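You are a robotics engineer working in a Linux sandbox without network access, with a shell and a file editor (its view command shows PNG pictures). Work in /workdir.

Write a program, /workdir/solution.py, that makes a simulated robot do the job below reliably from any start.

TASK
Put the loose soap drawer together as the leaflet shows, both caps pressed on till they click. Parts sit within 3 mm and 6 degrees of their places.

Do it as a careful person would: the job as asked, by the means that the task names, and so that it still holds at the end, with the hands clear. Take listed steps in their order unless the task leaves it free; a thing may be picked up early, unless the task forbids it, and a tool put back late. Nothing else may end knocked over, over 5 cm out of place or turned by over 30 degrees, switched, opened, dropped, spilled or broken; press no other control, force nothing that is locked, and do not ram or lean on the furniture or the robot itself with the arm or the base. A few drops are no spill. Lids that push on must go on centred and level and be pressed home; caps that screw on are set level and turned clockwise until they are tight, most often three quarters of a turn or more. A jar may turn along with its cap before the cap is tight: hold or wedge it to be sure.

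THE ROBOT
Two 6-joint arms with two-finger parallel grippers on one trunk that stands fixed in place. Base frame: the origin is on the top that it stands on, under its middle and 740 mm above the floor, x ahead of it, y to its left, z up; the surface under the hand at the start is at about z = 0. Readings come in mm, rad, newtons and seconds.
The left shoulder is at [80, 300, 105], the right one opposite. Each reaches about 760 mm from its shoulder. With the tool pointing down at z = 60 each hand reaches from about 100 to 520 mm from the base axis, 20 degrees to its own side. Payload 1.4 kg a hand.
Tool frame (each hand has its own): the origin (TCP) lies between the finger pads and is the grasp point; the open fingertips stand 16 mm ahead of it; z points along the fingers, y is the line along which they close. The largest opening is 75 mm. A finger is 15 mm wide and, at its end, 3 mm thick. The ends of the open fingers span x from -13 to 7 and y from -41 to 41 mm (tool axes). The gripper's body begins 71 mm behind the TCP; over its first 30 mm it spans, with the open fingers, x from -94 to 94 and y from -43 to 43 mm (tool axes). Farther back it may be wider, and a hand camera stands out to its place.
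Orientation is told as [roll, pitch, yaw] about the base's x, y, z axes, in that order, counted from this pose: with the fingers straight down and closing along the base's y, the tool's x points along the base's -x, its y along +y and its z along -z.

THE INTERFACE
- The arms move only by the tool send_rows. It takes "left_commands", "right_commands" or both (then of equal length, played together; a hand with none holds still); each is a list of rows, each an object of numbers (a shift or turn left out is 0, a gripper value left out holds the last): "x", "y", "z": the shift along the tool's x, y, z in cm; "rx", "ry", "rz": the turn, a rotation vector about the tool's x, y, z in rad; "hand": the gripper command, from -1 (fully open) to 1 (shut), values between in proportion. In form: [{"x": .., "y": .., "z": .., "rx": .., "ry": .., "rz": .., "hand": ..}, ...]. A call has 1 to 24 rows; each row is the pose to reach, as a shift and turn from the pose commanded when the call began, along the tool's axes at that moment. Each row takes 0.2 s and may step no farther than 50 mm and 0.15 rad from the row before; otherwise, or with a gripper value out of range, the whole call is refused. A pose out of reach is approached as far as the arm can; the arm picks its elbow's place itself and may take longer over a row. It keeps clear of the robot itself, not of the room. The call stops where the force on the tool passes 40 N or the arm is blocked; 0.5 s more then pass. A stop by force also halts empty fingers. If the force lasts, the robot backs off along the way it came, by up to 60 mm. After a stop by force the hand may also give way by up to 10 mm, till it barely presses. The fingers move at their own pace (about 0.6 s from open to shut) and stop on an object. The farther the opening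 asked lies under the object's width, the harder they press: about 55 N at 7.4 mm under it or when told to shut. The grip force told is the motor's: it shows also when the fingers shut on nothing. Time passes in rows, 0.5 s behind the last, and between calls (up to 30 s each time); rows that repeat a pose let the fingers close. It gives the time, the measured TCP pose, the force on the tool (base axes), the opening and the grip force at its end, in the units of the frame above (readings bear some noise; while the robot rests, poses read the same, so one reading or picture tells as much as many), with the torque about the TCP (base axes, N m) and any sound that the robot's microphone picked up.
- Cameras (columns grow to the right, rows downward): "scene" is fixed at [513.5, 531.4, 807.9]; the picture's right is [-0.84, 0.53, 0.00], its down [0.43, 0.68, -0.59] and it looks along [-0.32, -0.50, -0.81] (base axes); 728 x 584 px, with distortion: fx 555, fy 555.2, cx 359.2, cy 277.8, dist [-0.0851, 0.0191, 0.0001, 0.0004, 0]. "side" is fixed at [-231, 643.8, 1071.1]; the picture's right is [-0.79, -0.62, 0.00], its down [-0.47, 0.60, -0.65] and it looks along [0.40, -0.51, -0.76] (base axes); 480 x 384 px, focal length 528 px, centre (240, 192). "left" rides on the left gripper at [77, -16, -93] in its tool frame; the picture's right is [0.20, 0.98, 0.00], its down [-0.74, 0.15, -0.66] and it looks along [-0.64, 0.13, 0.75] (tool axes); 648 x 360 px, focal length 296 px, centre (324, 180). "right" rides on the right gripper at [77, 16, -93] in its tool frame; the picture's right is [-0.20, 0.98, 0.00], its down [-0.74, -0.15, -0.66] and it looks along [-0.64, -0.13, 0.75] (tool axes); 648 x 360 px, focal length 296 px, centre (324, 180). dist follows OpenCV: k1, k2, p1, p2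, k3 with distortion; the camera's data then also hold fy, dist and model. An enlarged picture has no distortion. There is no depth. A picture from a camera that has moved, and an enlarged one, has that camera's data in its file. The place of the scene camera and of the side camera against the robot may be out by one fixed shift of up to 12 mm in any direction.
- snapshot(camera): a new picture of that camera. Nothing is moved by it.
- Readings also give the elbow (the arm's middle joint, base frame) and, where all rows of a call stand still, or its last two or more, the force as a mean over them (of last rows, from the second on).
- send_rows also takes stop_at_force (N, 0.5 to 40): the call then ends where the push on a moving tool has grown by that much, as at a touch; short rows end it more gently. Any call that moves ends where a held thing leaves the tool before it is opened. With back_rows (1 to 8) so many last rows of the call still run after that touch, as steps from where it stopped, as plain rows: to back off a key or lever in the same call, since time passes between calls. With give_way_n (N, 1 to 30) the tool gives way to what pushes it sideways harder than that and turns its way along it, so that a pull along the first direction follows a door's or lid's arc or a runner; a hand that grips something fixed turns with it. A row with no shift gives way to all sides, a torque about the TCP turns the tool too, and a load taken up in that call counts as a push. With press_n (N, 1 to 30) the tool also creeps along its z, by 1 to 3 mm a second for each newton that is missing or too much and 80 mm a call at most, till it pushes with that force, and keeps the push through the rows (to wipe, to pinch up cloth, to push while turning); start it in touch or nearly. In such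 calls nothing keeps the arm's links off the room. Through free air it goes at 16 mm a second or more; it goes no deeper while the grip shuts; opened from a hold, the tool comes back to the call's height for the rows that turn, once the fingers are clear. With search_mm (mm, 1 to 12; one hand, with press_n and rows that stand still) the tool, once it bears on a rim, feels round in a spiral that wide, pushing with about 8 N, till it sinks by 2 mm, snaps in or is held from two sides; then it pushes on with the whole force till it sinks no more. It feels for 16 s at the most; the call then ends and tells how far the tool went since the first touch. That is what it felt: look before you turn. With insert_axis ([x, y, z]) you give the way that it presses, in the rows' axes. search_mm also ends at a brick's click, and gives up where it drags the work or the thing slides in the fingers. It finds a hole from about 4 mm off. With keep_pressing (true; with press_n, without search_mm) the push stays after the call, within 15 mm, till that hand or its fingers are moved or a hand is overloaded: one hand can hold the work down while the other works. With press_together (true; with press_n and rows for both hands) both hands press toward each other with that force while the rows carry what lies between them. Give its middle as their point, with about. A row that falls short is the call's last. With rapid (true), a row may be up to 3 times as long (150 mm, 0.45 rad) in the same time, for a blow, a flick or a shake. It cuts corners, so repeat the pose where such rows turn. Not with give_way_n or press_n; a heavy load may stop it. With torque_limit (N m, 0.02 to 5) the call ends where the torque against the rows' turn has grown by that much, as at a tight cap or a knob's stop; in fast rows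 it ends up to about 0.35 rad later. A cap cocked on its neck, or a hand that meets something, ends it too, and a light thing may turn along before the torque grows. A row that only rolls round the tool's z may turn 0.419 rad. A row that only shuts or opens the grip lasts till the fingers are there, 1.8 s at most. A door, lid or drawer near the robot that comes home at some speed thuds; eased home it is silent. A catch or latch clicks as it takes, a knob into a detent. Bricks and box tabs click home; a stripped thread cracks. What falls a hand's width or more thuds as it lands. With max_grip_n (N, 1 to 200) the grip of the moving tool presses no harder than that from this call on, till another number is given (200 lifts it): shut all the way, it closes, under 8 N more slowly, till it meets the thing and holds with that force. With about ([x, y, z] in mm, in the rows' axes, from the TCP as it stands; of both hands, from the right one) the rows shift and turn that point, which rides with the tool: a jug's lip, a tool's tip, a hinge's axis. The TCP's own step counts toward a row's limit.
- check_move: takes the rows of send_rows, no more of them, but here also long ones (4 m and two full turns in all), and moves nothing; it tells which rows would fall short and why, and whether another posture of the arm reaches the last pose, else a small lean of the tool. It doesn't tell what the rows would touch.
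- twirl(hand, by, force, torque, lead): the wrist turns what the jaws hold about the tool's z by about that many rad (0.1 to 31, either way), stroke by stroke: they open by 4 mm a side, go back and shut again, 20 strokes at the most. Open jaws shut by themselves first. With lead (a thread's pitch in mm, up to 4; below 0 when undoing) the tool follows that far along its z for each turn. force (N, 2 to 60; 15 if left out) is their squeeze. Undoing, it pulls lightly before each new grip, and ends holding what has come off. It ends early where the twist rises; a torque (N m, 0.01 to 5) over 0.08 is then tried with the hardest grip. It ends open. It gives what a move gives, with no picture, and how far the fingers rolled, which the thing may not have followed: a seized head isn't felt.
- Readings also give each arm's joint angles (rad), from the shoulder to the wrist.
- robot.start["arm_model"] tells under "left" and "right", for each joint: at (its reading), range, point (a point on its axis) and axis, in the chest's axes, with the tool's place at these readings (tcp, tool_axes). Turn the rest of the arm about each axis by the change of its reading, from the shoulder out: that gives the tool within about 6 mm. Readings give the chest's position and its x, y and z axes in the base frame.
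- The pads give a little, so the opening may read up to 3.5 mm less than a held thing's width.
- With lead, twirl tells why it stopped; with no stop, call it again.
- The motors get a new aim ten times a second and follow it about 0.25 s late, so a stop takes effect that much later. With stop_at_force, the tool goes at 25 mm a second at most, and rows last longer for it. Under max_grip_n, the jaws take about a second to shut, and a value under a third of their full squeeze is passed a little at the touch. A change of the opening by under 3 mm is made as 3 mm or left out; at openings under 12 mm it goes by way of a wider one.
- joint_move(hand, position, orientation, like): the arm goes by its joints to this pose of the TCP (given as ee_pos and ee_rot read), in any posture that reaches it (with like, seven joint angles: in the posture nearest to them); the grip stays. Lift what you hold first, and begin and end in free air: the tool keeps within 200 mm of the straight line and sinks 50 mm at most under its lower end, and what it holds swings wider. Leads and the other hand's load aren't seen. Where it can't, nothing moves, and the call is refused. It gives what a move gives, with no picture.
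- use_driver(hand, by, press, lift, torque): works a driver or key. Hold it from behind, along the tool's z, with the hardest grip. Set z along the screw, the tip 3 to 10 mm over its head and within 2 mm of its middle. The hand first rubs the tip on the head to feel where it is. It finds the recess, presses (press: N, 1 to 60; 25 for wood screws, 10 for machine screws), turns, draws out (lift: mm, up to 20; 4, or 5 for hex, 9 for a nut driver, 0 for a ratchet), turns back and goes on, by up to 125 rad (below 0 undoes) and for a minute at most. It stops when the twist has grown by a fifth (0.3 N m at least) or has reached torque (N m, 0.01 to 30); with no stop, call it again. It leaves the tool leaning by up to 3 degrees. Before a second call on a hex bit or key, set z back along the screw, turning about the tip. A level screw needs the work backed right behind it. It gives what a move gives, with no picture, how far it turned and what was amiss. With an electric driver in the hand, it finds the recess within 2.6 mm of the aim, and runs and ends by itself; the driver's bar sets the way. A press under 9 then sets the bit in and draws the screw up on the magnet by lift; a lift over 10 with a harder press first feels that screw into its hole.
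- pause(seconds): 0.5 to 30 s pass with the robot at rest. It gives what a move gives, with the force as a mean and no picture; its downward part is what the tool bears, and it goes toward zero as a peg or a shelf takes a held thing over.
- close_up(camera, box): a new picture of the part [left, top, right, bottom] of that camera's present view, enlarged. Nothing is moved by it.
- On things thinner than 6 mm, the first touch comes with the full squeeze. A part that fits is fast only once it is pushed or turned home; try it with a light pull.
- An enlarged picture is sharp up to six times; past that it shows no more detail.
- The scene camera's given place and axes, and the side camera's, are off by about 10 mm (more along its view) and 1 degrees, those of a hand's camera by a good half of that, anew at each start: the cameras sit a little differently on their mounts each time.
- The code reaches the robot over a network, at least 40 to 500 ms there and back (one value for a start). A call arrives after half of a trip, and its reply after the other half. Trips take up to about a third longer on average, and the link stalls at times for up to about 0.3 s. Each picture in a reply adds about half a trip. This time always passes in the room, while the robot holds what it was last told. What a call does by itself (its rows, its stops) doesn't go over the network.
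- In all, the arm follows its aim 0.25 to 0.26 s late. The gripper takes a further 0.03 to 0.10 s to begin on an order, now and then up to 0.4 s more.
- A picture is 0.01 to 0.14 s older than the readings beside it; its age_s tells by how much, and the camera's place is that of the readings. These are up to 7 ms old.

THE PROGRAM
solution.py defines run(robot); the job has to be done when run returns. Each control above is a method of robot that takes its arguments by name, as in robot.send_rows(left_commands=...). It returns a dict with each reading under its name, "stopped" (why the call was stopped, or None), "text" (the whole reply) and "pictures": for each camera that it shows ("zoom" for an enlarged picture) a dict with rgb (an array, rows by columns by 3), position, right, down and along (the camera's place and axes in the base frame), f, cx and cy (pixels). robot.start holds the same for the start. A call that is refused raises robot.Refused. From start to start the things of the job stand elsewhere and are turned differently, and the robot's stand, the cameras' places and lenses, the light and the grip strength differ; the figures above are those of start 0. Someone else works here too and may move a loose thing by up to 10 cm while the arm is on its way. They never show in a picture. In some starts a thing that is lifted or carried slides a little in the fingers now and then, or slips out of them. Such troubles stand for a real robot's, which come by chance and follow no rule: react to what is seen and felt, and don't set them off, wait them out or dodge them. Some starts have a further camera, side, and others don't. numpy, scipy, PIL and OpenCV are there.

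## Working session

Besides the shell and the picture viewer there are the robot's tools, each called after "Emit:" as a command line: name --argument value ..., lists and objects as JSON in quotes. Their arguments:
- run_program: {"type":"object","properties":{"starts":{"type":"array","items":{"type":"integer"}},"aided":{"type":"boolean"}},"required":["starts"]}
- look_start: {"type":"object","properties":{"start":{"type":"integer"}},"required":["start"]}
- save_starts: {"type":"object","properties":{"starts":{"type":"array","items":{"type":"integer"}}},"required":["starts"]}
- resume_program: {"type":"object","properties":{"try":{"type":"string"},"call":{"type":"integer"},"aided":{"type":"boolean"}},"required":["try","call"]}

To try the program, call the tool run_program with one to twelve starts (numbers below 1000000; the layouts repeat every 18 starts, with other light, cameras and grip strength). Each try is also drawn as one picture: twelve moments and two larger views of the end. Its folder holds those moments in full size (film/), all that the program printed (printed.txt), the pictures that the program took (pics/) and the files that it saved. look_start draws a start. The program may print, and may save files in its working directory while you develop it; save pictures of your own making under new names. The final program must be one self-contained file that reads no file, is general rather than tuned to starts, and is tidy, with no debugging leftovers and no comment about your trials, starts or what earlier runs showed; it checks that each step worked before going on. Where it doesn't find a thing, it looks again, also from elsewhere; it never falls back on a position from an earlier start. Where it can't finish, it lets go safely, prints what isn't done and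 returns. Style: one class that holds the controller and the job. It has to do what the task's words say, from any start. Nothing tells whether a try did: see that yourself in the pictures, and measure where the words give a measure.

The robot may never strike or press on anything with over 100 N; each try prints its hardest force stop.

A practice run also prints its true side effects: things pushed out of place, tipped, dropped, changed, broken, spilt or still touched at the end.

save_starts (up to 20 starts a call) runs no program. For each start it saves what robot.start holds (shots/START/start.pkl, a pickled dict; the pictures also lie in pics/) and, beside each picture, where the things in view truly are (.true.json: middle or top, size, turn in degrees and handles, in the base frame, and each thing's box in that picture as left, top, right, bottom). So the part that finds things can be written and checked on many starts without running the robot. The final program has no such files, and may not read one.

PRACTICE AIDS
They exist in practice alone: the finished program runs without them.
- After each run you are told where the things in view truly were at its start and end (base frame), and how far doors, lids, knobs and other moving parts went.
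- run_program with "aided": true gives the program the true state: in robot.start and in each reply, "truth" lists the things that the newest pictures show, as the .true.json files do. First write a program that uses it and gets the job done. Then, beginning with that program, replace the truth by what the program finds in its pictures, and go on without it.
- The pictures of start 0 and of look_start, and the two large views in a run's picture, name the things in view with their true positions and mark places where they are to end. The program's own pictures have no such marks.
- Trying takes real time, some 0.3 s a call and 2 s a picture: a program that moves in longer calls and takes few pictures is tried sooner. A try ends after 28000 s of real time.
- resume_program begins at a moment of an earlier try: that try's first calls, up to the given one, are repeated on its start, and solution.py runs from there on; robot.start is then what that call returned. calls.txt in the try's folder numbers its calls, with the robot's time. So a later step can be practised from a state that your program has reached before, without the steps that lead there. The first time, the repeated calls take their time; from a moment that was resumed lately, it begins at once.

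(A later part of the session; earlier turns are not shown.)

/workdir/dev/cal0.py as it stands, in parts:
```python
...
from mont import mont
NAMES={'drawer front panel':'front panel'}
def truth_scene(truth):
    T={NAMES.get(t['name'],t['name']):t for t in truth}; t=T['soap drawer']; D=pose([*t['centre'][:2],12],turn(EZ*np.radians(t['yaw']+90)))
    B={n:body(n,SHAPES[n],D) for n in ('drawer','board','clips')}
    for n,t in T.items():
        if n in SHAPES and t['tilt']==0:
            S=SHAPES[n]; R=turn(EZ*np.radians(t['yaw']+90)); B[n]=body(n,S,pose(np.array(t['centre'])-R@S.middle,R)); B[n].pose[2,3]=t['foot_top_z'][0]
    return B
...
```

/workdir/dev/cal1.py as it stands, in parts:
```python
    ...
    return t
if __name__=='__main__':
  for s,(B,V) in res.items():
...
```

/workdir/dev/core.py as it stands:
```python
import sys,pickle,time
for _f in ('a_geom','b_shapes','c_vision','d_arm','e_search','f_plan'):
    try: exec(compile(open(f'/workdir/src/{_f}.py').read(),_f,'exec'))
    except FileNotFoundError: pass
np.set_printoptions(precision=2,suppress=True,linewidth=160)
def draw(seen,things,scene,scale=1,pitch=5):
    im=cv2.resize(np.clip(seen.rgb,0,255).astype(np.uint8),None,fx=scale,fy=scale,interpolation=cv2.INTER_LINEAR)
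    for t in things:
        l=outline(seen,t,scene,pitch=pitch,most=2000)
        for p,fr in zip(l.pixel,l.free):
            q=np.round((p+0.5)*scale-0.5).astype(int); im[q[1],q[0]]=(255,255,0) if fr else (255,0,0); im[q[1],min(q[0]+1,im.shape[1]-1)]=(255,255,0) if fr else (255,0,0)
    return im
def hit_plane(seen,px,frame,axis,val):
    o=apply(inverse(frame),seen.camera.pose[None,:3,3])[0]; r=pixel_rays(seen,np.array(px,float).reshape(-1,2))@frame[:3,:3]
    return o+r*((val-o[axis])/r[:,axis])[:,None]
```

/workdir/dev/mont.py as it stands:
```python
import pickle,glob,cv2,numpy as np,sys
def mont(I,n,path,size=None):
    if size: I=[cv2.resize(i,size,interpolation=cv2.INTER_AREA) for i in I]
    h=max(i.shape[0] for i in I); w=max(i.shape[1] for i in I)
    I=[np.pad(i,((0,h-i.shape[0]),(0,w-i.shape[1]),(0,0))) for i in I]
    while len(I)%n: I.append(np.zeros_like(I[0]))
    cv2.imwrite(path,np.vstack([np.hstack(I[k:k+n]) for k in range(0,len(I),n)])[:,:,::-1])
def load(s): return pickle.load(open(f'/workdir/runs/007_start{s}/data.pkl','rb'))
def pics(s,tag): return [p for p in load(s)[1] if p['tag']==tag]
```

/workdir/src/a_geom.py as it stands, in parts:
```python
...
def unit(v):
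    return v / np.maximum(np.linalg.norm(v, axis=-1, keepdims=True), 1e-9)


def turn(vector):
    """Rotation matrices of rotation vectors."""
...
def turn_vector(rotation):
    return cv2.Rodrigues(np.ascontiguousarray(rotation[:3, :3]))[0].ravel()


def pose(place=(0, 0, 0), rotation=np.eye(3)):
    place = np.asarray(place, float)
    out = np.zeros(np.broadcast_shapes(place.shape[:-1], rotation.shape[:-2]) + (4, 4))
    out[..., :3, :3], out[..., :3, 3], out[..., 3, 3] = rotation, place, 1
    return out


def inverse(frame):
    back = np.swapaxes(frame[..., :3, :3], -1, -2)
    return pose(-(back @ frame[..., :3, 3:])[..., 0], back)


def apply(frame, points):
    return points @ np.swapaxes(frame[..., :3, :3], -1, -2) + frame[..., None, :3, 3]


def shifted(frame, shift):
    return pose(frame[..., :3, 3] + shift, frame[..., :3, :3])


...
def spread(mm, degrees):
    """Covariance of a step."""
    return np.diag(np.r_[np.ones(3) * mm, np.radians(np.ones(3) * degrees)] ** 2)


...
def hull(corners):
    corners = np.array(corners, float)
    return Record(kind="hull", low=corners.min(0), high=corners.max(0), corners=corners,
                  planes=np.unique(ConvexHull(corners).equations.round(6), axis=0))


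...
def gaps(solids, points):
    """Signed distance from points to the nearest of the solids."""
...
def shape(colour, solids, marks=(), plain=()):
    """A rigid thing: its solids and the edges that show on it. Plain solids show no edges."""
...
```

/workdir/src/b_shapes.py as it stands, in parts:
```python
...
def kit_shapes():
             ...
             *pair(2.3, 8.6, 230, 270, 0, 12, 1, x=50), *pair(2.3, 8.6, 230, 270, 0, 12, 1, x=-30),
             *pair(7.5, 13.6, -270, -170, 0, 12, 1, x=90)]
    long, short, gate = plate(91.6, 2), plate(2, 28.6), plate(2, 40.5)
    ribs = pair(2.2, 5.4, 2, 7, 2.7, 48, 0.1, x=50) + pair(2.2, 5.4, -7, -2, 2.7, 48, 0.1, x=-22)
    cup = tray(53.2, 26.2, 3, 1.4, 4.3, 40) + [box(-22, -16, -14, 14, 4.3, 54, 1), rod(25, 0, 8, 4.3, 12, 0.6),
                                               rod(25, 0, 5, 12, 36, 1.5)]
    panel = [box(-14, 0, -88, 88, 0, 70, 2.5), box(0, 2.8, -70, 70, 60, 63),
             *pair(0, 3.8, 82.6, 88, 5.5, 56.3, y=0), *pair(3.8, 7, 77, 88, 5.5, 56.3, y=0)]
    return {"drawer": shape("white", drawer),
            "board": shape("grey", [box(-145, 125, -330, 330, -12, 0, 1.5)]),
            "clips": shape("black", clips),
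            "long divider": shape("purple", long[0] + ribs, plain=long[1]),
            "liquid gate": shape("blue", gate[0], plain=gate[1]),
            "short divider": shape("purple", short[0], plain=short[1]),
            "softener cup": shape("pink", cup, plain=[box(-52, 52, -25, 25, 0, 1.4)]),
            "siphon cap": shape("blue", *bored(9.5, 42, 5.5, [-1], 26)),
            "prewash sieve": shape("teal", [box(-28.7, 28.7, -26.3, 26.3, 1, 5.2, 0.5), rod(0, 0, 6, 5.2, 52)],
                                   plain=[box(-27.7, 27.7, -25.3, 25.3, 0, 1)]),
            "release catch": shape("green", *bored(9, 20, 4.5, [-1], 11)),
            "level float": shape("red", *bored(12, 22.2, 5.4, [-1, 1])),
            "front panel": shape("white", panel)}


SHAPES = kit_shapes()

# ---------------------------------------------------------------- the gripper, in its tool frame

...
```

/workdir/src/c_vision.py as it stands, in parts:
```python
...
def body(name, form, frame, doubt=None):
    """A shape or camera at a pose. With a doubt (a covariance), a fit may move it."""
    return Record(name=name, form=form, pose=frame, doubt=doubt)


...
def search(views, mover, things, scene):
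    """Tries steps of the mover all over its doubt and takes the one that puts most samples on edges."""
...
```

```bash
cd /workdir/dev; cat > fin.py <<'EOF'
from cal0 import *
from scipy.optimize import least_squares
def finger2(side,p):
    def piece(*levels):
        return hull([(x, side * y, z) for z, back, front, inner, outer in levels for x in (back, front) for y in (inner, outer)])
    tip, knee, flare = (16, -5,7, 0, p[0]), (-11, -32.5,7, p[1], p[2]), (-45, -66,7, p[3], p[4])
    return shape("black", [piece(tip, knee), piece(knee, flare)],plain=[box(-97, 7, side*2, side * 26, -71, -45)])
res=pickle.load(open('cal.pkl','rb')); I=[]
p=[2,0,7,1.5,21]
for s,(B,V) in res.items():
    for h in ('right','left'):
        W=[v for v in V if v.h==h][:12]; cam=body('c',None,inverse(W[0].T)@W[0].C0,spread(6,.6)); M0=cam.pose.copy()
        L=[]
        for v in W: v.camera=cam; v.rgb=v.rgb.astype(np.float32); v.F=[body('f',finger2(sd,p),pose([0,sd*v.r[h+'_width']/2,0])) for sd in (1,-1)]
        out=[]
        for v in W[:4]:
            cam.pose=M0.copy(); cam.doubt=spread(6,.6); search([v],cam,v.F,v.F); cam.doubt=spread(2,.6); fit([v],v.F,v.F,4); d=inverse(M0)@cam.pose
            print(s,h,v.r[h+'_width'],round(cam.score,2),d[:3,3],np.degrees(turn_vector(d)))
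            if v is W[0]:
                v.rgb=255*(v.rgb/255)**.6; I.append(draw(v,v.F,v.F,2,pitch=4)[200:720,330:1130])
mont(I[:4],2,'../v/a.png')
EOF
python fin.py
```

```text
4 right 75.0 0.58 [-2.2   0.68 -3.57] [ 0.62 -0.36  0.62]
4 right 75.0 0.59 [-2.72 -0.36  0.18] [ 1.   -0.02  0.68]
4 right 38.0 0.66 [-3.21 -0.21  3.32] [0.91 0.13 0.56]
4 right 56.1 0.66 [-3.29 -0.05  1.28] [1.1  0.38 1.08]
4 left 75.0 0.71 [ 3.91 -5.5  12.9 ] [ 1.67  0.39 -0.67]
4 left 75.0 0.63 [ 5.64 -6.1  13.41] [ 1.37 -0.26 -0.29]
4 left 37.0 0.74 [ 5.28 -4.9  15.71] [ 1.75 -0.12 -0.29]
4 left 56.1 0.64 [ 3.81 -4.56  8.72] [ 0.83  0.59 -0.89]
9 right 75.1 0.66 [-5.21 -2.36  7.69] [ 0.94 -0.16  0.54]
9 right 75.1 0.68 [-4.98 -2.23  8.19] [ 1.15 -0.31  0.53]
9 right 38.0 0.78 [-5.86 -3.38 15.44] [1.56 0.17 0.22]
9 right 56.0 0.64 [-4.57 -2.31  8.65] [ 0.99 -0.53  0.69]
9 left 75.1 0.62 [-2.04  0.15  4.4 ] [ 0.55  0.41 -1.38]
9 left 75.1 0.65 [-1.51 -0.93  6.27] [ 0.66  0.09 -1.26]
9 left 38.0 0.78 [-1.   -1.83 12.89] [ 1.   -0.07 -1.1 ]
9 left 56.0 0.7 [-1.15 -2.24 11.28] [ 0.74 -0.27 -1.59]
10 right 74.9 0.66 [-2.11 -2.05  6.4 ] [ 1.24 -0.22  0.91]
10 right 74.9 0.73 [-3.15 -3.93 11.18] [1.39 0.23 0.53]
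10 right 37.1 0.83 [-2.69 -3.99 13.68] [1.03 0.39 1.31]
10 right 56.2 0.75 [-2.63 -3.49 11.72] [ 1.56 -0.08  0.47]
10 left 74.9 0.75 [ 1.4  -8.35 14.06] [1.55 0.29 0.26]
10 left 74.9 0.74 [ 2.64 -8.01 13.61] [ 1.73 -0.18  0.42]
10 left 37.8 0.78 [ 0.97 -7.61 16.43] [ 1.62  0.37 -0.04]
10 left 56.2 0.67 [ 1.78 -6.44  8.3 ] [1.12 0.16 0.55]
```

View /workdir/v/a.png

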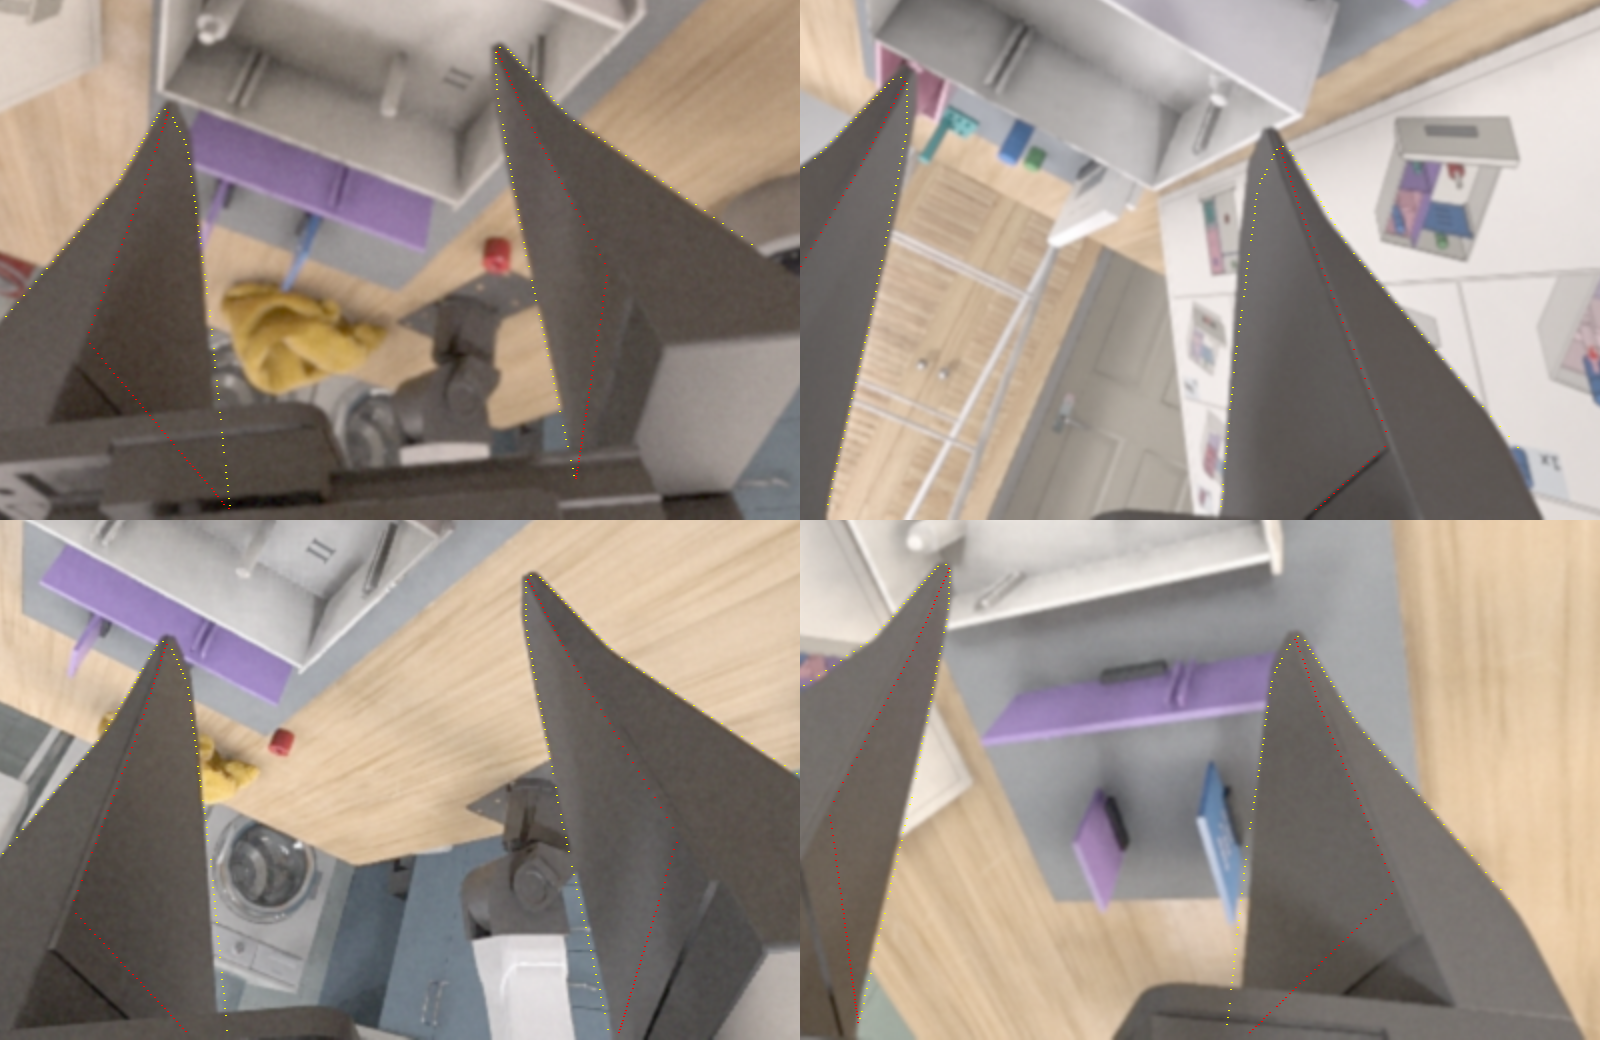

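```bash
cd /workdir/dev; cat > fin.py <<'EOF'
from cal0 import *
from scipy.optimize import least_squares
# level: z_front, front x, inner y, outer y, z_back, back x, inner y back
P=np.array([[16,7,0,2,16,-5,0],[-11,7,0,7,-11,-32.5,0],[-40,7,1.5,19,-36,-60,1.5]],float)
def verts(P,side): return np.array([[(l[1],side*l[2],l[0]),(l[1],side*l[3],l[0]),(l[5],side*l[6],l[4])] for l in P]).reshape(-1,3)
E=[(0,2),(2,5),(5,8),(1,4),(4,7),(0,1)]
res=pickle.load(open('cal.pkl','rb'))
KM={(4,'right'):[-3.7,1.25,-9.8,-.6,.15,.19],(4,'left'):[4.88,-3.92,4.32,-.18,.05,-.31],(9,'right'):[-4.1,-1.24,3.21,.03,-.34,.54],(9,'left'):[.18,-1.22,.24,-1.13,-.17,-.46],(10,'right'):[-4.25,-2.7,2.71,-.1,.3,-.04],(10,'left'):[.76,-6.32,4.47,.04,.6,.39]}
keys=list(KM); X=np.array([KM[k] for k in keys]); X0=X.copy(); P0=P.copy()
W={k:[v for v in res[k[0]][1] if v.h==k[1] and v.r[k[1]+'_width']>30][:12] for k in keys}
M0={k:np.mean([inverse(v.T)@v.C0 for v in W[k]],0) for k in keys}
ts=[np.linspace(.08,.92,n) for n in (5,10,10,14,20,1)]; ts[-1]=np.array([.5])
def pix(P,x,k,w):
    C=M0[k]@pose(x[:3],turn(np.radians(x[3:]))); out=[];nr=[]
    for sd in (1,-1):
        Vv=verts(P,sd)+[0,sd*w/2,0]; q=apply(inverse(C),np.vstack([Vv[a]+t[:,None]*(Vv[b]-Vv[a]) for (a,b),t in zip(E,ts)]+[Vv])); q=q[:,:2]/q[:,2:]*296.2+[323.5,179.5]
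        out.append(q[:-9]); q=q[-9:]; cen=q[[0,1,2,3,4,5]].mean(0)
        for (a,b),t in zip(E,ts):
            n=unit(q[b]-q[a])[::-1]*[1,-1]; n*=np.sign(n@((q[a]+q[b])/2-q[[3,4,5]].mean(0))); nr.append(np.tile(n,(len(t),1)))
    return np.vstack(out),np.vstack(nr)
for reach in (9,6,4,3,3):
    obs=[]
    for i,k in enumerate(keys):
        for v in W[k]:
            w=v.r[k[1]+'_width']; px,n=pix(P,X[i],k,w); st=np.arange(-reach,reach+.01,.25); g=v.rgb.astype(np.float32).mean(2)
            pr=cv2.remap(g,(px[:,None]+st[:,None]*n[:,None]).astype(np.float32),None,cv2.INTER_CUBIC); d=pr[:,4:]-pr[:,:-4]; j=d.argmax(1); ok=(d.max(1)>10)&(px[:,1]<315)
            obs.append((i,k,w,px+st[j+2][:,None]*n,n,ok))
    def f(z):
        Pz=z[:21].reshape(3,7); Xz=z[21:].reshape(-1,6)
        r=np.concatenate([((pix(Pz,Xz[i],k,w)[0]-t)*n).sum(1)[ok] for i,k,w,t,n,ok in obs[::1]]); f.r=r
        return np.r_[np.sign(r)*np.sqrt(np.log1p(r**2/.25))*.3,((Pz-P0)/[[.3,.3,.3,1,.3,1,.3],[3,1,1,3,3,3,1],[.1,2,2,3,.1,3,2]]).ravel(),((Xz-X0)/[1,1,2,.2,.2,.2]).ravel()]
    z=least_squares(f,np.r_[P.ravel(),X.ravel()],max_nfev=5).x; f(z); P=z[:21].reshape(3,7); X=z[21:].reshape(-1,6); print(np.median(np.abs(f.r)))
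print(P); print(X-X0)
EOF
time python fin.py
```

```text
0.20256433247966799
0.21484425791756284
0.2266922943237935
0.23128528116319386
0.2409871968046795
[[ 15.92   6.66   0.07   2.72  15.85  -5.22   0.  ]
 [-11.13   6.7    0.     7.52  -6.93 -24.96   0.5 ]
 [-40.     6.91   1.5   19.41 -36.01 -52.19   2.61]]
[[-0.2  -0.55  0.76  0.17  0.01 -0.1 ]
 [ 0.52 -0.83  0.29  0.1  -0.15  0.12]
 [-1.65 -1.07  0.47 -0.02  0.35 -0.43]
 [-0.95 -0.99  1.33  0.16  0.17 -0.39]
 [ 0.65  0.22 -0.97 -0.02 -0.22  0.38]
 [-0.03 -0.55  0.2   0.08 -0.01 -0.13]]
real	0m43.218s
user	0m45.678s
sys	0m0.200s
```

```bash
cd /workdir
python - <<'EOF'
s=open('/workdir/src/b_shapes.py').read()
i=s.index("# ---------------------------------------------------------------- the gripper")
s=s[:i].rstrip()+'\n'
s=s.replace('''    return {"drawer": shape("white", drawer),''','''    leaflet = hull([(x, y, z) for y in (-210, 210) for x, z in ((-96, 0), (96, 0), (39, 265))])
    return {"table": shape("wood", [box(-100, 800, -700, 700, -40, 0)]),
            "mast": shape("black", [rod(0, 0, 50, 0, 110), rod(0, 0, 24, 110, 900)]),
            "leaflet": shape("white", [leaflet]),
            "drawer": shape("white", drawer),''')
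open('/workdir/src/b_shapes.py','w').write(s)
EOF
cat > src/d_arm.py <<'EOF'
# ---------------------------------------------------------------- the arm
# Joints are counted alike on both arms: swivel, shoulder, elbow, wrist pitch, wrist yaw, roll.

OUTSET, UPPER_ARM, FOREARM, KINK, DROP = 20.0, 264.0, 252.2, 0.2401, 74.0
WRIST = np.array([-44.0, 0.0, -166.3])
LIMITS = np.array([[-2.3, -1.536, 0.55, -1.536, -1.45, -2.059], [2.3, 2.059, 3.0, 1.536, 1.45, 2.059]])
JOINT_AXES = np.array([EZ, EY, EY, EY, EX, EZ])
JOINT_STEPS = np.array([0 * EZ, OUTSET * EX, UPPER_ARM * EZ, FOREARM * (turn(-KINK * EY) @ EZ), -DROP * EZ, 0 * EZ])
FINGERTIP, WIDEST = 16.0, 75.0


def joints_for(arm, tool):
    """The joint readings that bring the tool to these poses; not numbers where the arm is too short."""
    tool = inverse(arm.base) @ tool
    x, y, z = np.moveaxis(tool[..., :3, :3] @ WRIST + tool[..., :3, 3], -1, 0)
    swivel = np.arctan2(y, x)
    m = turn(-swivel[..., None] * EZ) @ tool[..., :3, :3] @ DOWN
    pitch = np.arctan2(m[..., 0, 2], m[..., 2, 2])
    out, up = np.hypot(x, y) - OUTSET + DROP * np.sin(pitch), z + DROP * np.cos(pitch)
    cosine = (out ** 2 + up ** 2 - UPPER_ARM ** 2 - FOREARM ** 2) / (2 * UPPER_ARM * FOREARM)
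    bend = np.arccos(np.where(np.abs(cosine) < 1, cosine, np.nan))
    shoulder = np.arctan2(out, up) - np.arctan2(FOREARM * np.sin(bend), UPPER_ARM + FOREARM * np.cos(bend))
    return np.stack([swivel, shoulder, bend + KINK, pitch + np.pi - shoulder - bend - KINK,
                     np.arcsin(np.clip(-m[..., 1, 2], -1, 1)), np.arctan2(m[..., 1, 0], m[..., 1, 1])], -1) - arm.offsets


def leeway(joints):
    """Angle to the nearest joint limit; below zero where a pose is out of reach."""
    return np.nan_to_num(np.minimum(joints - LIMITS[0], LIMITS[1] - joints).min(-1), nan=-1.0)


def links(arm, joints):
    """Frames of the six links and, last, of the tool."""
    angles = joints + arm.offsets - [0, 0, 0, np.pi, 0, 0]
    frame, frames = arm.base, []
    for index, (axis, step) in enumerate(zip(JOINT_AXES, JOINT_STEPS)):
        frame = frame @ pose(step, turn(angles[..., index, None] * axis))
        frames.append(frame)
    return np.stack(frames + [frame @ pose(-DOWN @ WRIST, DOWN)], -3)


def tool_at(arm, joints):
    return links(arm, joints)[..., -1, :, :]


def finger_shape(side):
    """A finger whose pad lies in the tool's plane y = 0."""
    def piece(*levels):
        return hull([(x, side * y, z) for z, back, inner, outer in levels for x in (back, 6.8) for y in (inner, outer)])
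    tip, knee, flare, root = (16, -5.2, 0, 2.7), (-11, -28.7, 0.5, 7.5), (-38, -54, 2.6, 18.6), (-52, -90, 2.6, 26)
    return shape("black", [piece(tip, knee), piece(knee, flare)],
                 plain=[piece(flare, root), box(-97, 7, side * 2.6, side * 26, -71, -52)])


def palm_shape(side):
    """The gripper's body, with its camera on the given side."""
    stalk = hull([(x, y + dy, z + dz) for x, y, z in ((-20, 0, -122), (72, 17 * side, -108))
                  for dy in (-5, 5) for dz in (-5, 5)])
    return shape("black", [box(-97, 7, -43, 43, -88, -66), rod(-44, 0, 29, -195, -88), box(-94, -70, -16, 16, -108, -88),
                           stalk, box(70, 100, 17 * side - 14, 17 * side + 14, -120, -92)])


def beads(*lines):
    """Balls (place and radius) strung along lines, each given as its two ends and a count."""
    return np.vstack([np.linspace(a, b, count) for a, b, count in lines])


def finger_balls():
    near = [((x0, y0, 16, 0), (x1, y1, -11, 0), 7) for x0, x1 in ((6.8, 6.8), (0.8, -11), (-5.2, -28.7))
            for y0, y1 in ((0, 0.5), (2.7, 7.5))]
    far = [((x0, y0, -16, 1.5), (x1, y1, -40, 2.5), 5) for x0, x1 in ((6, 6), (-12, -24), (-33, -56))
           for y0, y1 in ((2, 5), (9, 18))]
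    return beads(*near, *far, ((-64, 8, -50, 6), (-92, 8, -57, 6), 4), ((-64, 20, -50, 7), (-92, 20, -58, 8), 4),
                 ((0, 16, -57, 13), (-48, 16, -57, 13), 4))


def palm_balls(side):
    return beads(*[((-5, y, -78, 17), (-85, y, -78, 17), 4) for y in (-32, 0, 32)],
                 ((-44, 0, -110, 36), (-44, 0, -170, 38), 3), ((0, 3 * side, -119, 11), (84, 17 * side, -106, 11), 6),
                 ((84, 17 * side, -105, 27), (84, 17 * side, -105, 27), 1))


FINGERS, FINGER_BALLS = {side: finger_shape(side) for side in (1, -1)}, finger_balls()
PALMS = {"left": palm_shape(-1), "right": palm_shape(1)}
PALM_BALLS = {"left": palm_balls(-1), "right": palm_balls(1)}
LINKS = [shape("white", [solid]) for solid in (rod(5, 0, 48, -105, 40), rod(0, 0, 40, -35, 300),
                                               box(-92, 35, -36, 36, -35, 275), box(-35, 78, -36, 36, -106, 35))]
LINK_BALLS = {1: beads(((0, 0, 130, 42), (0, 0, 264, 50), 3)), 2: beads(((-45, 0, 45, 50), (-60, 0, 245, 46), 5)),
              3: beads(((20, 0, -30, 48), (45, 0, -74, 44), 2))}


def gripper_bodies(hand, tool, width):
    return [body("palm", PALMS[hand], tool)] + [body("finger", form, tool @ pose(side * width / 2 * EY))
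                                                for side, form in FINGERS.items()]


def arm_bodies(arm, joints, width):
    frames = links(arm, joints)
    return gripper_bodies(arm.hand, frames[-1], width) + [body("link", *link) for link in zip(LINKS, frames)]


def placed(frames, balls):
    points = apply(frames, balls[..., :3])
    return np.concatenate([points, np.broadcast_to(balls[..., 3:], points.shape[:-1] + (1,))], -1)


def gripper_balls(hand, tools, width):
    gap = np.multiply.outer(np.asarray(width) / 2, [0, 1, 0, 0])[..., None, :]
    return np.concatenate([placed(tools, (FINGER_BALLS + gap) * [1, side, 1, 1]) for side in (1, -1)]
                          + [placed(tools, PALM_BALLS[hand])], -2)


def arm_balls(arm, joints, width, load=np.zeros((0, 4))):
    """Balls that fill the moving arm and the load in its tool frame."""
    frames = np.moveaxis(links(arm, joints), -3, 0)
    return np.concatenate([gripper_balls(arm.hand, frames[-1], width), placed(frames[-1], load)]
                          + [placed(frames[index], balls) for index, balls in LINK_BALLS.items()], -2)


def clearance(balls, bodies, most=10.0):
    """The least gap between each set of balls and the bodies, up to the given most."""
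    points, radii = balls[..., :3].reshape(-1, 3).astype(np.float32), balls[..., 3].ravel()
    least = np.full(len(points), float(most))
    for thing in bodies if len(points) else ():
        form, back = thing.form, inverse(thing.pose).astype(np.float32)
        x, y, z = np.abs(back[:3, :3] @ points.T + (back[:3, 3] - form.middle).astype(np.float32)[:, None])
        half = (form.high - form.low) / 2
        near = np.flatnonzero(np.maximum(np.maximum(x - half[0], y - half[1]), z - half[2]) < radii + most)
        if len(near):
            least[near] = np.minimum(least[near], gaps(form.solids, apply(back, points[near])) - radii[near])
    return least.reshape(balls.shape[:-1]).min(-1)
EOF
cat > src/f_plan.py <<'EOF'
# ---------------------------------------------------------------- the parts and how to hold them

PAD = 10.0          # the point of the pads, along the tool's z, that is set on a part's grip point
HOVER = 45.0        # from how far back a hand looks at what it is about to take
LIFT = 30.0         # straight up, clear of a rack
PICK_GAP, DROP_GAP = 14.0, 7.0      # how much wider than the part the fingers open to take and to leave it


def spins(count, axis=EZ, about=(0, 0, 0)):
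    return pose(about) @ pose(rotation=turn(np.arange(count)[:, None] * axis * 2 * np.pi / count)) @ inverse(pose(about))


def grips(across, width, *points):
    """Tool poses that close along a direction on grip points, from all round. Each point has its cost."""
    across = np.array(across, float)
    ahead = -EZ if abs(across[2]) < 0.5 else EX
    rows = []
    for side in (across, -across):
        start = pose(rotation=np.c_[np.cross(side, ahead), side, ahead])
        rows += [(pose(point[:3]) @ spin @ start @ pose(-PAD * EZ), width, point[3])
                 for point in points for spin in spins(36, across)]
    return rows


def part(name, seat, entry, symmetry, lookalikes, handles, cap=False):
    """Seat: its place in the drawer. Entry: how far above that it first meets the drawer.
    Symmetry: turns that change nothing. Lookalikes: turns that change only details."""
    form = SHAPES[name]
    tools, widths, costs = (np.array(column) for column in zip(*handles))
    _, first = np.unique(np.array([min(twins.round(3).reshape(len(symmetry), -1).tolist())
                                   for twins in symmetry @ tools[:, None]]) + 0.0, axis=0, return_index=True)
    free = clearance(gripper_balls("left", tools[first], widths[first] + 2), [body(name, form, pose())]) > 0.6
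    kept = first[free]
    outer = form.edges[~form.mark & (form.edges[:, 6:9] != 0).any(1), :3]
    outer = outer[np.unique((outer / 9).round(), axis=0, return_index=True)[1]]
    return Record(name=name, form=form, seat=pose(seat), entry=entry, symmetry=symmetry, lookalikes=lookalikes, cap=cap,
                  grips=tools[kept], widths=widths[kept], costs=costs[kept], balls=np.c_[outer, np.zeros(len(outer))])


def kit_parts():
    """The loose parts in the leaflet's order."""
    def flips(name, quarter=None):
        middle = SHAPES[name].middle
        turns = spins(2, EZ, middle)[:, None] @ spins(4 if quarter is not None else 2,
                                                      EX if quarter is None else quarter, middle)
        return turns.reshape(-1, 4, 4)

    def ends(name):
        return spins(2, EX, SHAPES[name].middle)

    def wall(half):
        return (grips(EX, 4, (0, 0, 43, 0), (0, 0, 48, 0.7), (0, 0, 10, 1), (0, half - 10, 28, 1), (0, 10 - half, 28, 1),
                      (0, half - 12, 45, 1.2), (0, 12 - half, 45, 1.2))
                + grips(EZ, 55, *[(x, y, 27.5, 1.5) for x in (-4.6, 4.6) for y in (0, half - 12, 12 - half)]))

    def tube(width, *heights):
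        return grips(EY, width, *[(0, 0, z, cost) for z, cost in heights])

    long = (grips(EY, 4, (8, 0, 43, 0), (-3, 0, 43, 0), (20, 0, 43, 0.3), (32, 0, 43, 0.8), (-45, 0, 43, 1.2), (8, 0, 10, 1))
            + grips(EZ, 55, *[(x, y, 27.5, abs(x) / 30) for x in (-45, 0, 25) for y in (-3, 0, 3)]))
    cup = (grips(EX, 6, (-19, 0, 44, 0), (-19, 0, 48, 0.8))
           + grips(EY, 52.4, *[(x, 0, z, 1 + abs(x) / 40) for x in (-35, 0, 35) for z in (10, 30)])
           + grips(EZ, 38.6, *[(x, y, 20.7, 2.5) for x in (-40, 5) for y in (-28, 28)]))
    sieve = [row for spin in spins(24)[:12]
             for row in grips(spin[:3, 1], 12, (0, 0, 43, 0), (0, 0, 47.5, 0.7), (0, 0, 22, 1))]
    sieve += grips(EY, 52.6, (0, 0, 2, 2)) + grips(EX, 57.4, (0, 0, 2, 2))
    panel = (grips(EX, 16.8, *[(-5.6, y, z, abs(y) / 30 + (z - 59) / 6) for y in (-25, 0, 25) for z in (59, 62)])
             + grips(EX, 14, (-7, 0, 12, 1), (-7, 55, 35, 3), (-7, -55, 35, 3))
             + grips(EZ, 70, *[(-7, y, 35, 2) for y in (-25, 0, 25)]))
    half, full = spins(2), spins(24)
    return [part("long divider", (0, -12, 4), 56, spins(1), flips("long divider"), long),
            part("liquid gate", (50, 31, 4), 56, half, ends("liquid gate"), wall(40.5)),
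            part("short divider", (-22, -43, 4), 56, half, spins(4, EX, SHAPES["short divider"].middle), wall(28.6)),
            part("softener cup", (37.7, -43.8, 4), 56, spins(1), flips("softener cup"), cup),
            part("siphon cap", (62.7, -43.8, 16), 24, full, ends("siphon cap"),
                 tube(19, (32, 0), (36, 0.6), (21, 0.3), (10, 0.2), (4, 1)), cap=True),
            part("prewash sieve", (-57.2, -43.8, 4), 56, half, spins(4)[:2], sieve),
            part("release catch", (75, 32, 38), 9, full, ends("release catch"),
                 tube(18, (12, 0), (15, 0.4), (17.5, 1.2), (8, 0), (5, 0.4), (2.5, 1.2)), cap=True),
            part("level float", (-30, 32, 4), 46, (full[:, None] @ ends("level float")).reshape(-1, 4, 4), spins(1),
                 tube(24, (13, 0), (16.5, 0.4), (19.5, 1.2))),
            part("front panel", (-95.3, 0, 0), 60, spins(1), flips("front panel"), panel)]


def strain(arm, tools):
    """Cost of holding the tool in each of several poses, given along the first axis."""
    room = leeway(joints_for(arm, tools)).min(0)
    return np.where(room > 0.04, 0.08 / np.maximum(room, 0.04), np.inf)


def slant(tools):
    lean = np.arccos(np.clip(-tools[..., 2, 2], -1, 1))
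    return np.where(lean < 1.05, (lean / 0.55) ** 2, np.inf)


def crowding(room, least=0.8):
    return np.where(room > least, 0.12 * np.maximum(5 - room, 0) ** 2, np.inf)


def room_at(arm, tools, widths, obstacles, most=5.0):
    return clearance(arm_balls(arm, joints_for(arm, tools), widths), obstacles, most)


def pick_costs(arm, item, frame, obstacles):
    """Cost of taking a part that lies at a pose, for each of its grips and symmetries."""
    tools = frame @ item.symmetry @ item.grips[:, None]
    stages = np.array([tools, tools @ pose(-HOVER / 3 * EZ), tools @ pose(-HOVER * EZ), shifted(tools, LIFT * EZ)])
    cost = item.costs[:, None] + slant(tools) + strain(arm, stages)
    able = np.nonzero(np.isfinite(cost))
    widths = np.minimum(item.widths[able[0]] + PICK_GAP, WIDEST)
    cost[able] += crowding(np.min([room_at(arm, stage[able], widths, obstacles) for stage in stages[:3]], 0))
    return cost


def put_costs(arm, item, holds, widths, seat, obstacles):
    """Cost of seating a part with each hold and symmetry, and how far above its seat it has to be let go."""
    tools = seat @ item.symmetry @ holds[:, None]
    cost = slant(tools) + strain(arm, np.array([tools, shifted(tools, (max(item.entry, 40) + 10) * EZ)]))
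    extra, early = np.full(cost.shape, np.inf), np.zeros(cost.shape)
    for height in (0, 3, 6, 10):
        able = np.nonzero(np.isfinite(cost) & (extra > 0.3 * height) & (height < item.entry - 2))
        price = 0.3 * height + crowding(room_at(arm, shifted(tools[able], height * EZ), widths[able[0]] + DROP_GAP, obstacles))
        early[able] = np.where(price < extra[able], height, early[able])
        extra[able] = np.minimum(price, extra[able])
    return cost + extra, early


def partner_costs(item, giver, hold, width, taker, costs):
    """The given costs of the taker's grips, with what it adds to take the part from the giver's hold."""
    tools = inverse(hold) @ item.symmetry @ item.grips[:, None]
    cost = costs[:, None] + np.where(tools[..., 2, 2] < 0.45, 0.8 * (tools[..., 2, 2] + 0.4) ** 2, np.inf)
    able = np.nonzero(np.isfinite(cost))
    widths = np.minimum(item.widths[able[0]] + PICK_GAP, WIDEST)
    room = np.full(len(widths), 6.0)
    for back, gap in ((0, 0), (0, DROP_GAP), (HOVER / 3, 0)):
        rest = np.flatnonzero(room > 2)
        balls = gripper_balls(taker.hand, tools[able][rest] @ pose(-back * EZ), widths[rest])
        room[rest] = np.minimum(room[rest], clearance(balls, gripper_bodies(giver.hand, pose(), width + gap), 6))
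    cost[able] += crowding(room - 1, 1)
    return cost


def meeting(giver, taker, between, obstacles):
    """The giver's tool pose for a handover, with the taker's tool at the given pose from it."""
    joints = CHANCE.uniform(LIMITS[0] * [0.6, 0.5, 1, 1, 1, 1], LIMITS[1] * [0.6, 0.7, 0.9, 1, 1, 1], (6000, 6))
    tools = pose(CHANCE.uniform([210, -90, 120], [350, 90, 220], (len(joints), 3)), tool_at(giver, joints)[:, :3, :3])
    both = ((giver, tools), (taker, tools @ between))
    cost = tools[:, 2, 3] / 100 + sum(2 * strain(arm, np.array([at, at @ pose(-HOVER * EZ)])) + at[:, 2, 2] for arm, at in both)
    for index in np.argsort(cost)[:min(np.isfinite(cost).sum(), 40)]:
        here = [joints_for(arm, at[index]) for arm, at in both]
        if (min(room_at(arm, at[index] @ pose([0 * EZ, -HOVER * EZ]), 50, obstacles, 30).min() for arm, at in both) > 25
                and clearance(arm_balls(taker, here[1], 50), arm_bodies(giver, here[0], 50)[3:], 20) > 15):
            return tools[index]
    return None
EOF
cd dev; cat > pl0.py <<'EOF'
from core import *
import json
t0=time.time(); PARTS=kit_parts(); print(time.time()-t0,[(p.name,len(p.grips),len(p.balls)) for p in PARTS])
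ARMS=[Record(hand=h,base=pose([60,s*300,105]),offsets=np.zeros(6)) for h,s in (('left',1),('right',-1))]
NAMES={'drawer front panel':'front panel','soap drawer leaflet':'leaflet'}
def layout(s):
    T={}
    import glob
    for f in glob.glob(f'/workdir/shots/{s}/pics/*.true.json'):
        for t in json.load(open(f))['things']: T[NAMES.get(t['name'],t['name'])]=t
    t=T['soap drawer']; D=pose([*t['centre'][:2],12],turn(EZ*np.radians(t['yaw']+90)))
    B={n:body(n,SHAPES[n],D) for n in ('drawer','board','clips')}
    for n in ('table','mast'): B[n]=body(n,SHAPES[n],pose())
    for n,t in T.items():
        if n in SHAPES:
            S=SHAPES[n]; R=turn(EZ*np.radians(t['yaw']+90))@turn(EX*np.radians(t['tilt'])); B[n]=body(n,S,pose(np.array(t['centre'])-R@S.middle,R)); B[n].tilt=t['tilt']
    return B
if __name__=='__main__':
  for s in map(int,sys.argv[1:]):
    B=layout(s); print('start',s,B['drawer'].pose[:2,3])
    for p in PARTS:
        if p.name not in B: print('  missing',p.name); continue
        t0=time.time(); obs=[b for n,b in B.items() if n!=p.name]; seat=B['drawer'].pose@p.seat
        pk=[pick_costs(a,p,B[p.name].pose,obs).min(1) for a in ARMS]; pt=[put_costs(a,p,p.grips,p.widths,seat,obs) for a in ARMS]
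        d=[(k+t[0].min(1)) for k,t in zip(pk,pt)]; msg=''
        if min(x.min() for x in d)>6:
            for i in (0,1):
                best=(np.inf,); put=pt[1-i][0].min(1)+p.costs
                for g in np.argsort(pk[i])[:40]:
                    if pk[i][g]+put.min()>=best[0]-.5: break
                    c=pk[i][g]+partner_costs(p,ARMS[i],p.grips[g],p.widths[g],ARMS[1-i],put)
                    if c.min()<best[0]:
                        gb,sb=np.unravel_index(c.argmin(),c.shape); best=(c.min(),inverse(p.grips[g])@p.symmetry[sb]@p.grips[gb])
                msg+=f' hand{i}:{best[0]:.1f}'
                if len(best)>1: m=meeting(ARMS[i],ARMS[1-i],best[1],obs); msg+=' none' if m is None else f' {m[:3,3].round()}'
        print(f'  {p.name[:9]:9} t{B[p.name].tilt:3} pick',*[f'{k.min():.1f}' for k in pk],'put',*[f'{t[0].min():.1f}/{t[1].ravel()[t[0].argmin()]:.0f}' for t in pt],'direct',*[f'{x.min():.1f}' for x in d],msg,f'{time.time()-t0:.1f}s')
        B[p.name].pose=seat
EOF
python pl0.py 0 9
```

```text
0.43644070625305176 [('long divider', 571, 81), ('liquid gate', 389, 21), ('short divider', 418, 19), ('softener cup', 425, 121), ('siphon cap', 180, 16), ('prewash sieve', 806, 58), ('release catch', 216, 16), ('level float', 108, 16), ('front panel', 372, 159)]
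start 0 [352. 114.]
  long divi t 85 pick 4.4 inf put 0.4/0 1.2/0 direct inf inf  hand0:6.1 [242. -17. 131.] hand1:inf 0.1s
  liquid ga t  0 pick 0.3 inf put 0.5/0 2.7/0 direct 0.8 inf  0.1s
  short div t  0 pick 0.3 inf put 0.5/0 0.8/0 direct 0.9 inf  0.1s
  softener  t  0 pick 0.6 0.4 put 0.6/0 1.1/0 direct 1.2 2.2  0.1s
  siphon ca t 90 pick 1.1 2.7 put 0.5/0 1.1/0 direct 10.3 inf  hand0:6.6 [285.  77. 125.] hand1:6.2 [268. -57. 124.] 0.8s
  prewash s t  0 pick 1.2 0.3 put 0.4/0 0.6/0 direct 2.3 1.2  0.3s
  release c t  0 pick 2.2 1.0 put 0.5/0 2.9/0 direct 3.9 5.0  0.4s
  level flo t  0 pick 0.2 2.2 put 0.3/0 1.1/0 direct 0.5 5.4  0.9s
  front pan t  0 pick 2.0 0.6 put 0.9/0 1.2/0 direct 4.8 2.5  0.0s
start 9 [406.  48.]
  long divi t  0 pick 0.3 inf put 0.5/0 0.9/0 direct 1.2 inf  0.0s
  liquid ga t  0 pick 0.4 inf put 2.0/0 1.9/0 direct 3.4 inf  0.1s
  short div t  0 pick 1.1 inf put 0.8/0 0.7/0 direct 2.6 inf  0.1s
  softener  t  0 pick 0.7 0.3 put 1.3/0 0.8/0 direct inf 1.4  0.1s
  siphon ca t 90 pick 1.8 0.6 put 1.0/0 0.8/0 direct inf inf  hand0:2.7 [223.   2. 128.] hand1:1.9 [336. -48. 136.] 0.6s
  prewash s t  0 pick 1.3 0.3 put 0.5/0 0.6/0 direct 2.4 1.0  0.3s
  release c t 90 pick inf 0.7 put 0.7/0 2.0/0 direct inf inf  hand0:inf hand1:inf 0.8s
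  level flo t  0 pick 0.2 inf put 0.3/0 0.7/0 direct 0.5 inf  0.9s
  front pan t  0 pick inf 0.5 put 1.0/0 1.1/0 direct inf 2.3  0.0s
```

```bash
cd /workdir/dev; python pl0.py 1 2 3 4 5 6 7 8 10 11 12 13 14 15 16 17 | grep -E "start|hand0|missing" | cut -c1-150
```

```text
start 1 [285.  90.]
  siphon ca t 90 pick 1.1 0.7 put 0.4/0 0.6/0 direct 10.2 inf  hand0:2.9 [335.  71. 125.] hand1:2.4 [256. -39. 124.] 0.9s
  front pan t  8 pick 3.0 0.4 put 0.9/0 1.1/0 direct 7.5 inf  hand0:6.2 [238. -45. 125.] hand1:inf 0.1s
start 2 [342. -21.]
  siphon ca t 90 pick inf 1.0 put 1.0/0 0.4/0 direct inf inf  hand0:inf hand1:2.2 [256. -21. 129.] 0.4s
start 3 [346.  59.]
start 4 [324.  -2.]
start 5 [377.   9.]
  siphon ca t 90 pick inf 2.6 put 1.0/0 0.6/0 direct inf inf  hand0:inf hand1:3.7 [214. -47. 158.] 0.4s
  front pan t  0 pick inf inf put 1.0/0 1.1/0 direct inf inf  hand0:inf hand1:inf 0.0s
start 6 [372.  25.]
  siphon ca t 90 pick 5.3 1.0 put 0.7/0 0.6/0 direct inf inf  hand0:inf hand1:2.2 [349.  -7. 130.] 0.4s
  release c t 90 pick inf inf put 0.7/0 1.3/0 direct inf inf  hand0:inf hand1:inf 0.2s
  level flo t 90 pick 0.9 1.3 put 0.3/0 0.6/0 direct inf inf  hand0:2.7 [256.  77. 136.] hand1:3.4 [348.  38. 154.] 2.1s
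  front pan t  0 pick inf inf put 0.9/0 1.1/0 direct inf inf  hand0:inf hand1:inf 0.0s
start 7 [343. -53.]
  long divi t108 pick inf inf put 0.7/0 0.5/0 direct inf inf  hand0:inf hand1:inf 0.1s
  siphon ca t 90 pick inf 0.7 put 1.1/0 0.4/0 direct inf inf  hand0:inf hand1:2.7 [279.  20. 162.] 0.5s
  release c t 90 pick inf inf put 1.1/0 0.7/0 direct inf inf  hand0:inf hand1:inf 0.3s
start 8 [383.  33.]
  siphon ca t 90 pick inf inf put 0.8/0 0.6/0 direct inf inf  hand0:inf hand1:inf 0.4s
start 10 [359.   7.]
  siphon ca t 90 pick 3.2 0.3 put 0.8/0 0.6/0 direct inf 10.5  hand0:3.8 [213.  -5. 138.] hand1:2.3 [218.  26. 134.] 0.7s
  release c t 90 pick inf inf put 0.7/0 1.1/0 direct inf inf  hand0:inf hand1:inf 0.3s
start 11 [364.  75.]
  siphon ca t 90 pick 1.9 1.8 put 0.6/0 0.6/0 direct inf inf  hand0:2.6 [226.  -7. 139.] hand1:2.4 [220.  17. 126.] 0.5s
  release c t 90 pick inf 1.9 put 0.6/0 1.9/0 direct inf inf  hand0:inf hand1:4.8 [261.   1. 140.] 0.6s
start 12 [380.  96.]
  long divi t 90 pick 1.5 inf put 0.4/0 1.4/0 direct inf inf  hand0:4.3 [214. -62. 138.] hand1:inf 0.1s
  softener  t  0 pick 0.4 0.3 put 0.8/0 1.1/0 direct inf inf  hand0:inf hand1:inf 0.1s
  siphon ca t 90 pick inf 1.0 put 0.6/0 1.1/0 direct inf inf  hand0:inf hand1:2.3 [339.  -0. 123.] 0.6s
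  release c t 90 pick inf inf put 0.6/0 3.0/0 direct inf inf  hand0:inf hand1:inf 0.3s
start 13 [344.  16.]
  siphon ca t 90 pick inf inf put 0.6/0 0.6/0 direct inf inf  hand0:inf hand1:inf 0.5s
  release c t180 pick inf 0.2 put 0.6/0 1.1/0 direct inf inf  hand0:inf hand1:1.3 [326.  76. 159.] 0.4s
start 14 [376.  33.]
  long divi t 49 pick 2.6 inf put 0.6/0 0.7/0 direct inf inf  hand0:8.9 [233.  19. 129.] hand1:inf 0.1s
  siphon ca t 90 pick inf 1.5 put 0.7/0 0.6/0 direct inf inf  hand0:inf hand1:2.6 [248. -54. 152.] 0.4s
  front pan t  0 pick inf inf put 1.0/0 1.1/0 direct inf inf  hand0:inf hand1:inf 0.0s
start 15 [361.  84.]
  long divi t 80 pick inf inf put 0.4/0 1.2/0 direct inf inf  hand0:inf hand1:inf 0.0s
  siphon ca t 90 pick 1.5 0.7 put 0.6/0 0.7/0 direct inf 8.9  hand0:2.6 [328.  56. 159.] hand1:1.5 [218.  14. 126.] 0.6s
start 16 [351.  77.]
  softener  t  0 pick 1.3 0.5 put 0.6/0 1.2/0 direct inf inf  hand0:inf hand1:inf 0.1s
  siphon ca t 90 pick 0.7 1.6 put 0.6/0 1.0/0 direct inf inf  hand0:1.8 [317. -42. 138.] hand1:2.4 [218. -19. 124.] 0.6s
start 17 [388.  45.]
  siphon ca t 90 pick 1.3 0.3 put 0.8/0 0.6/0 direct inf inf  hand0:2.4 [341.  62. 122.] hand1:1.3 [314.  19. 123.] 0.6s
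  front pan t  0 pick inf 0.4 put 1.0/0 1.1/0 direct inf inf  hand0:inf hand1:inf 0.0s
```

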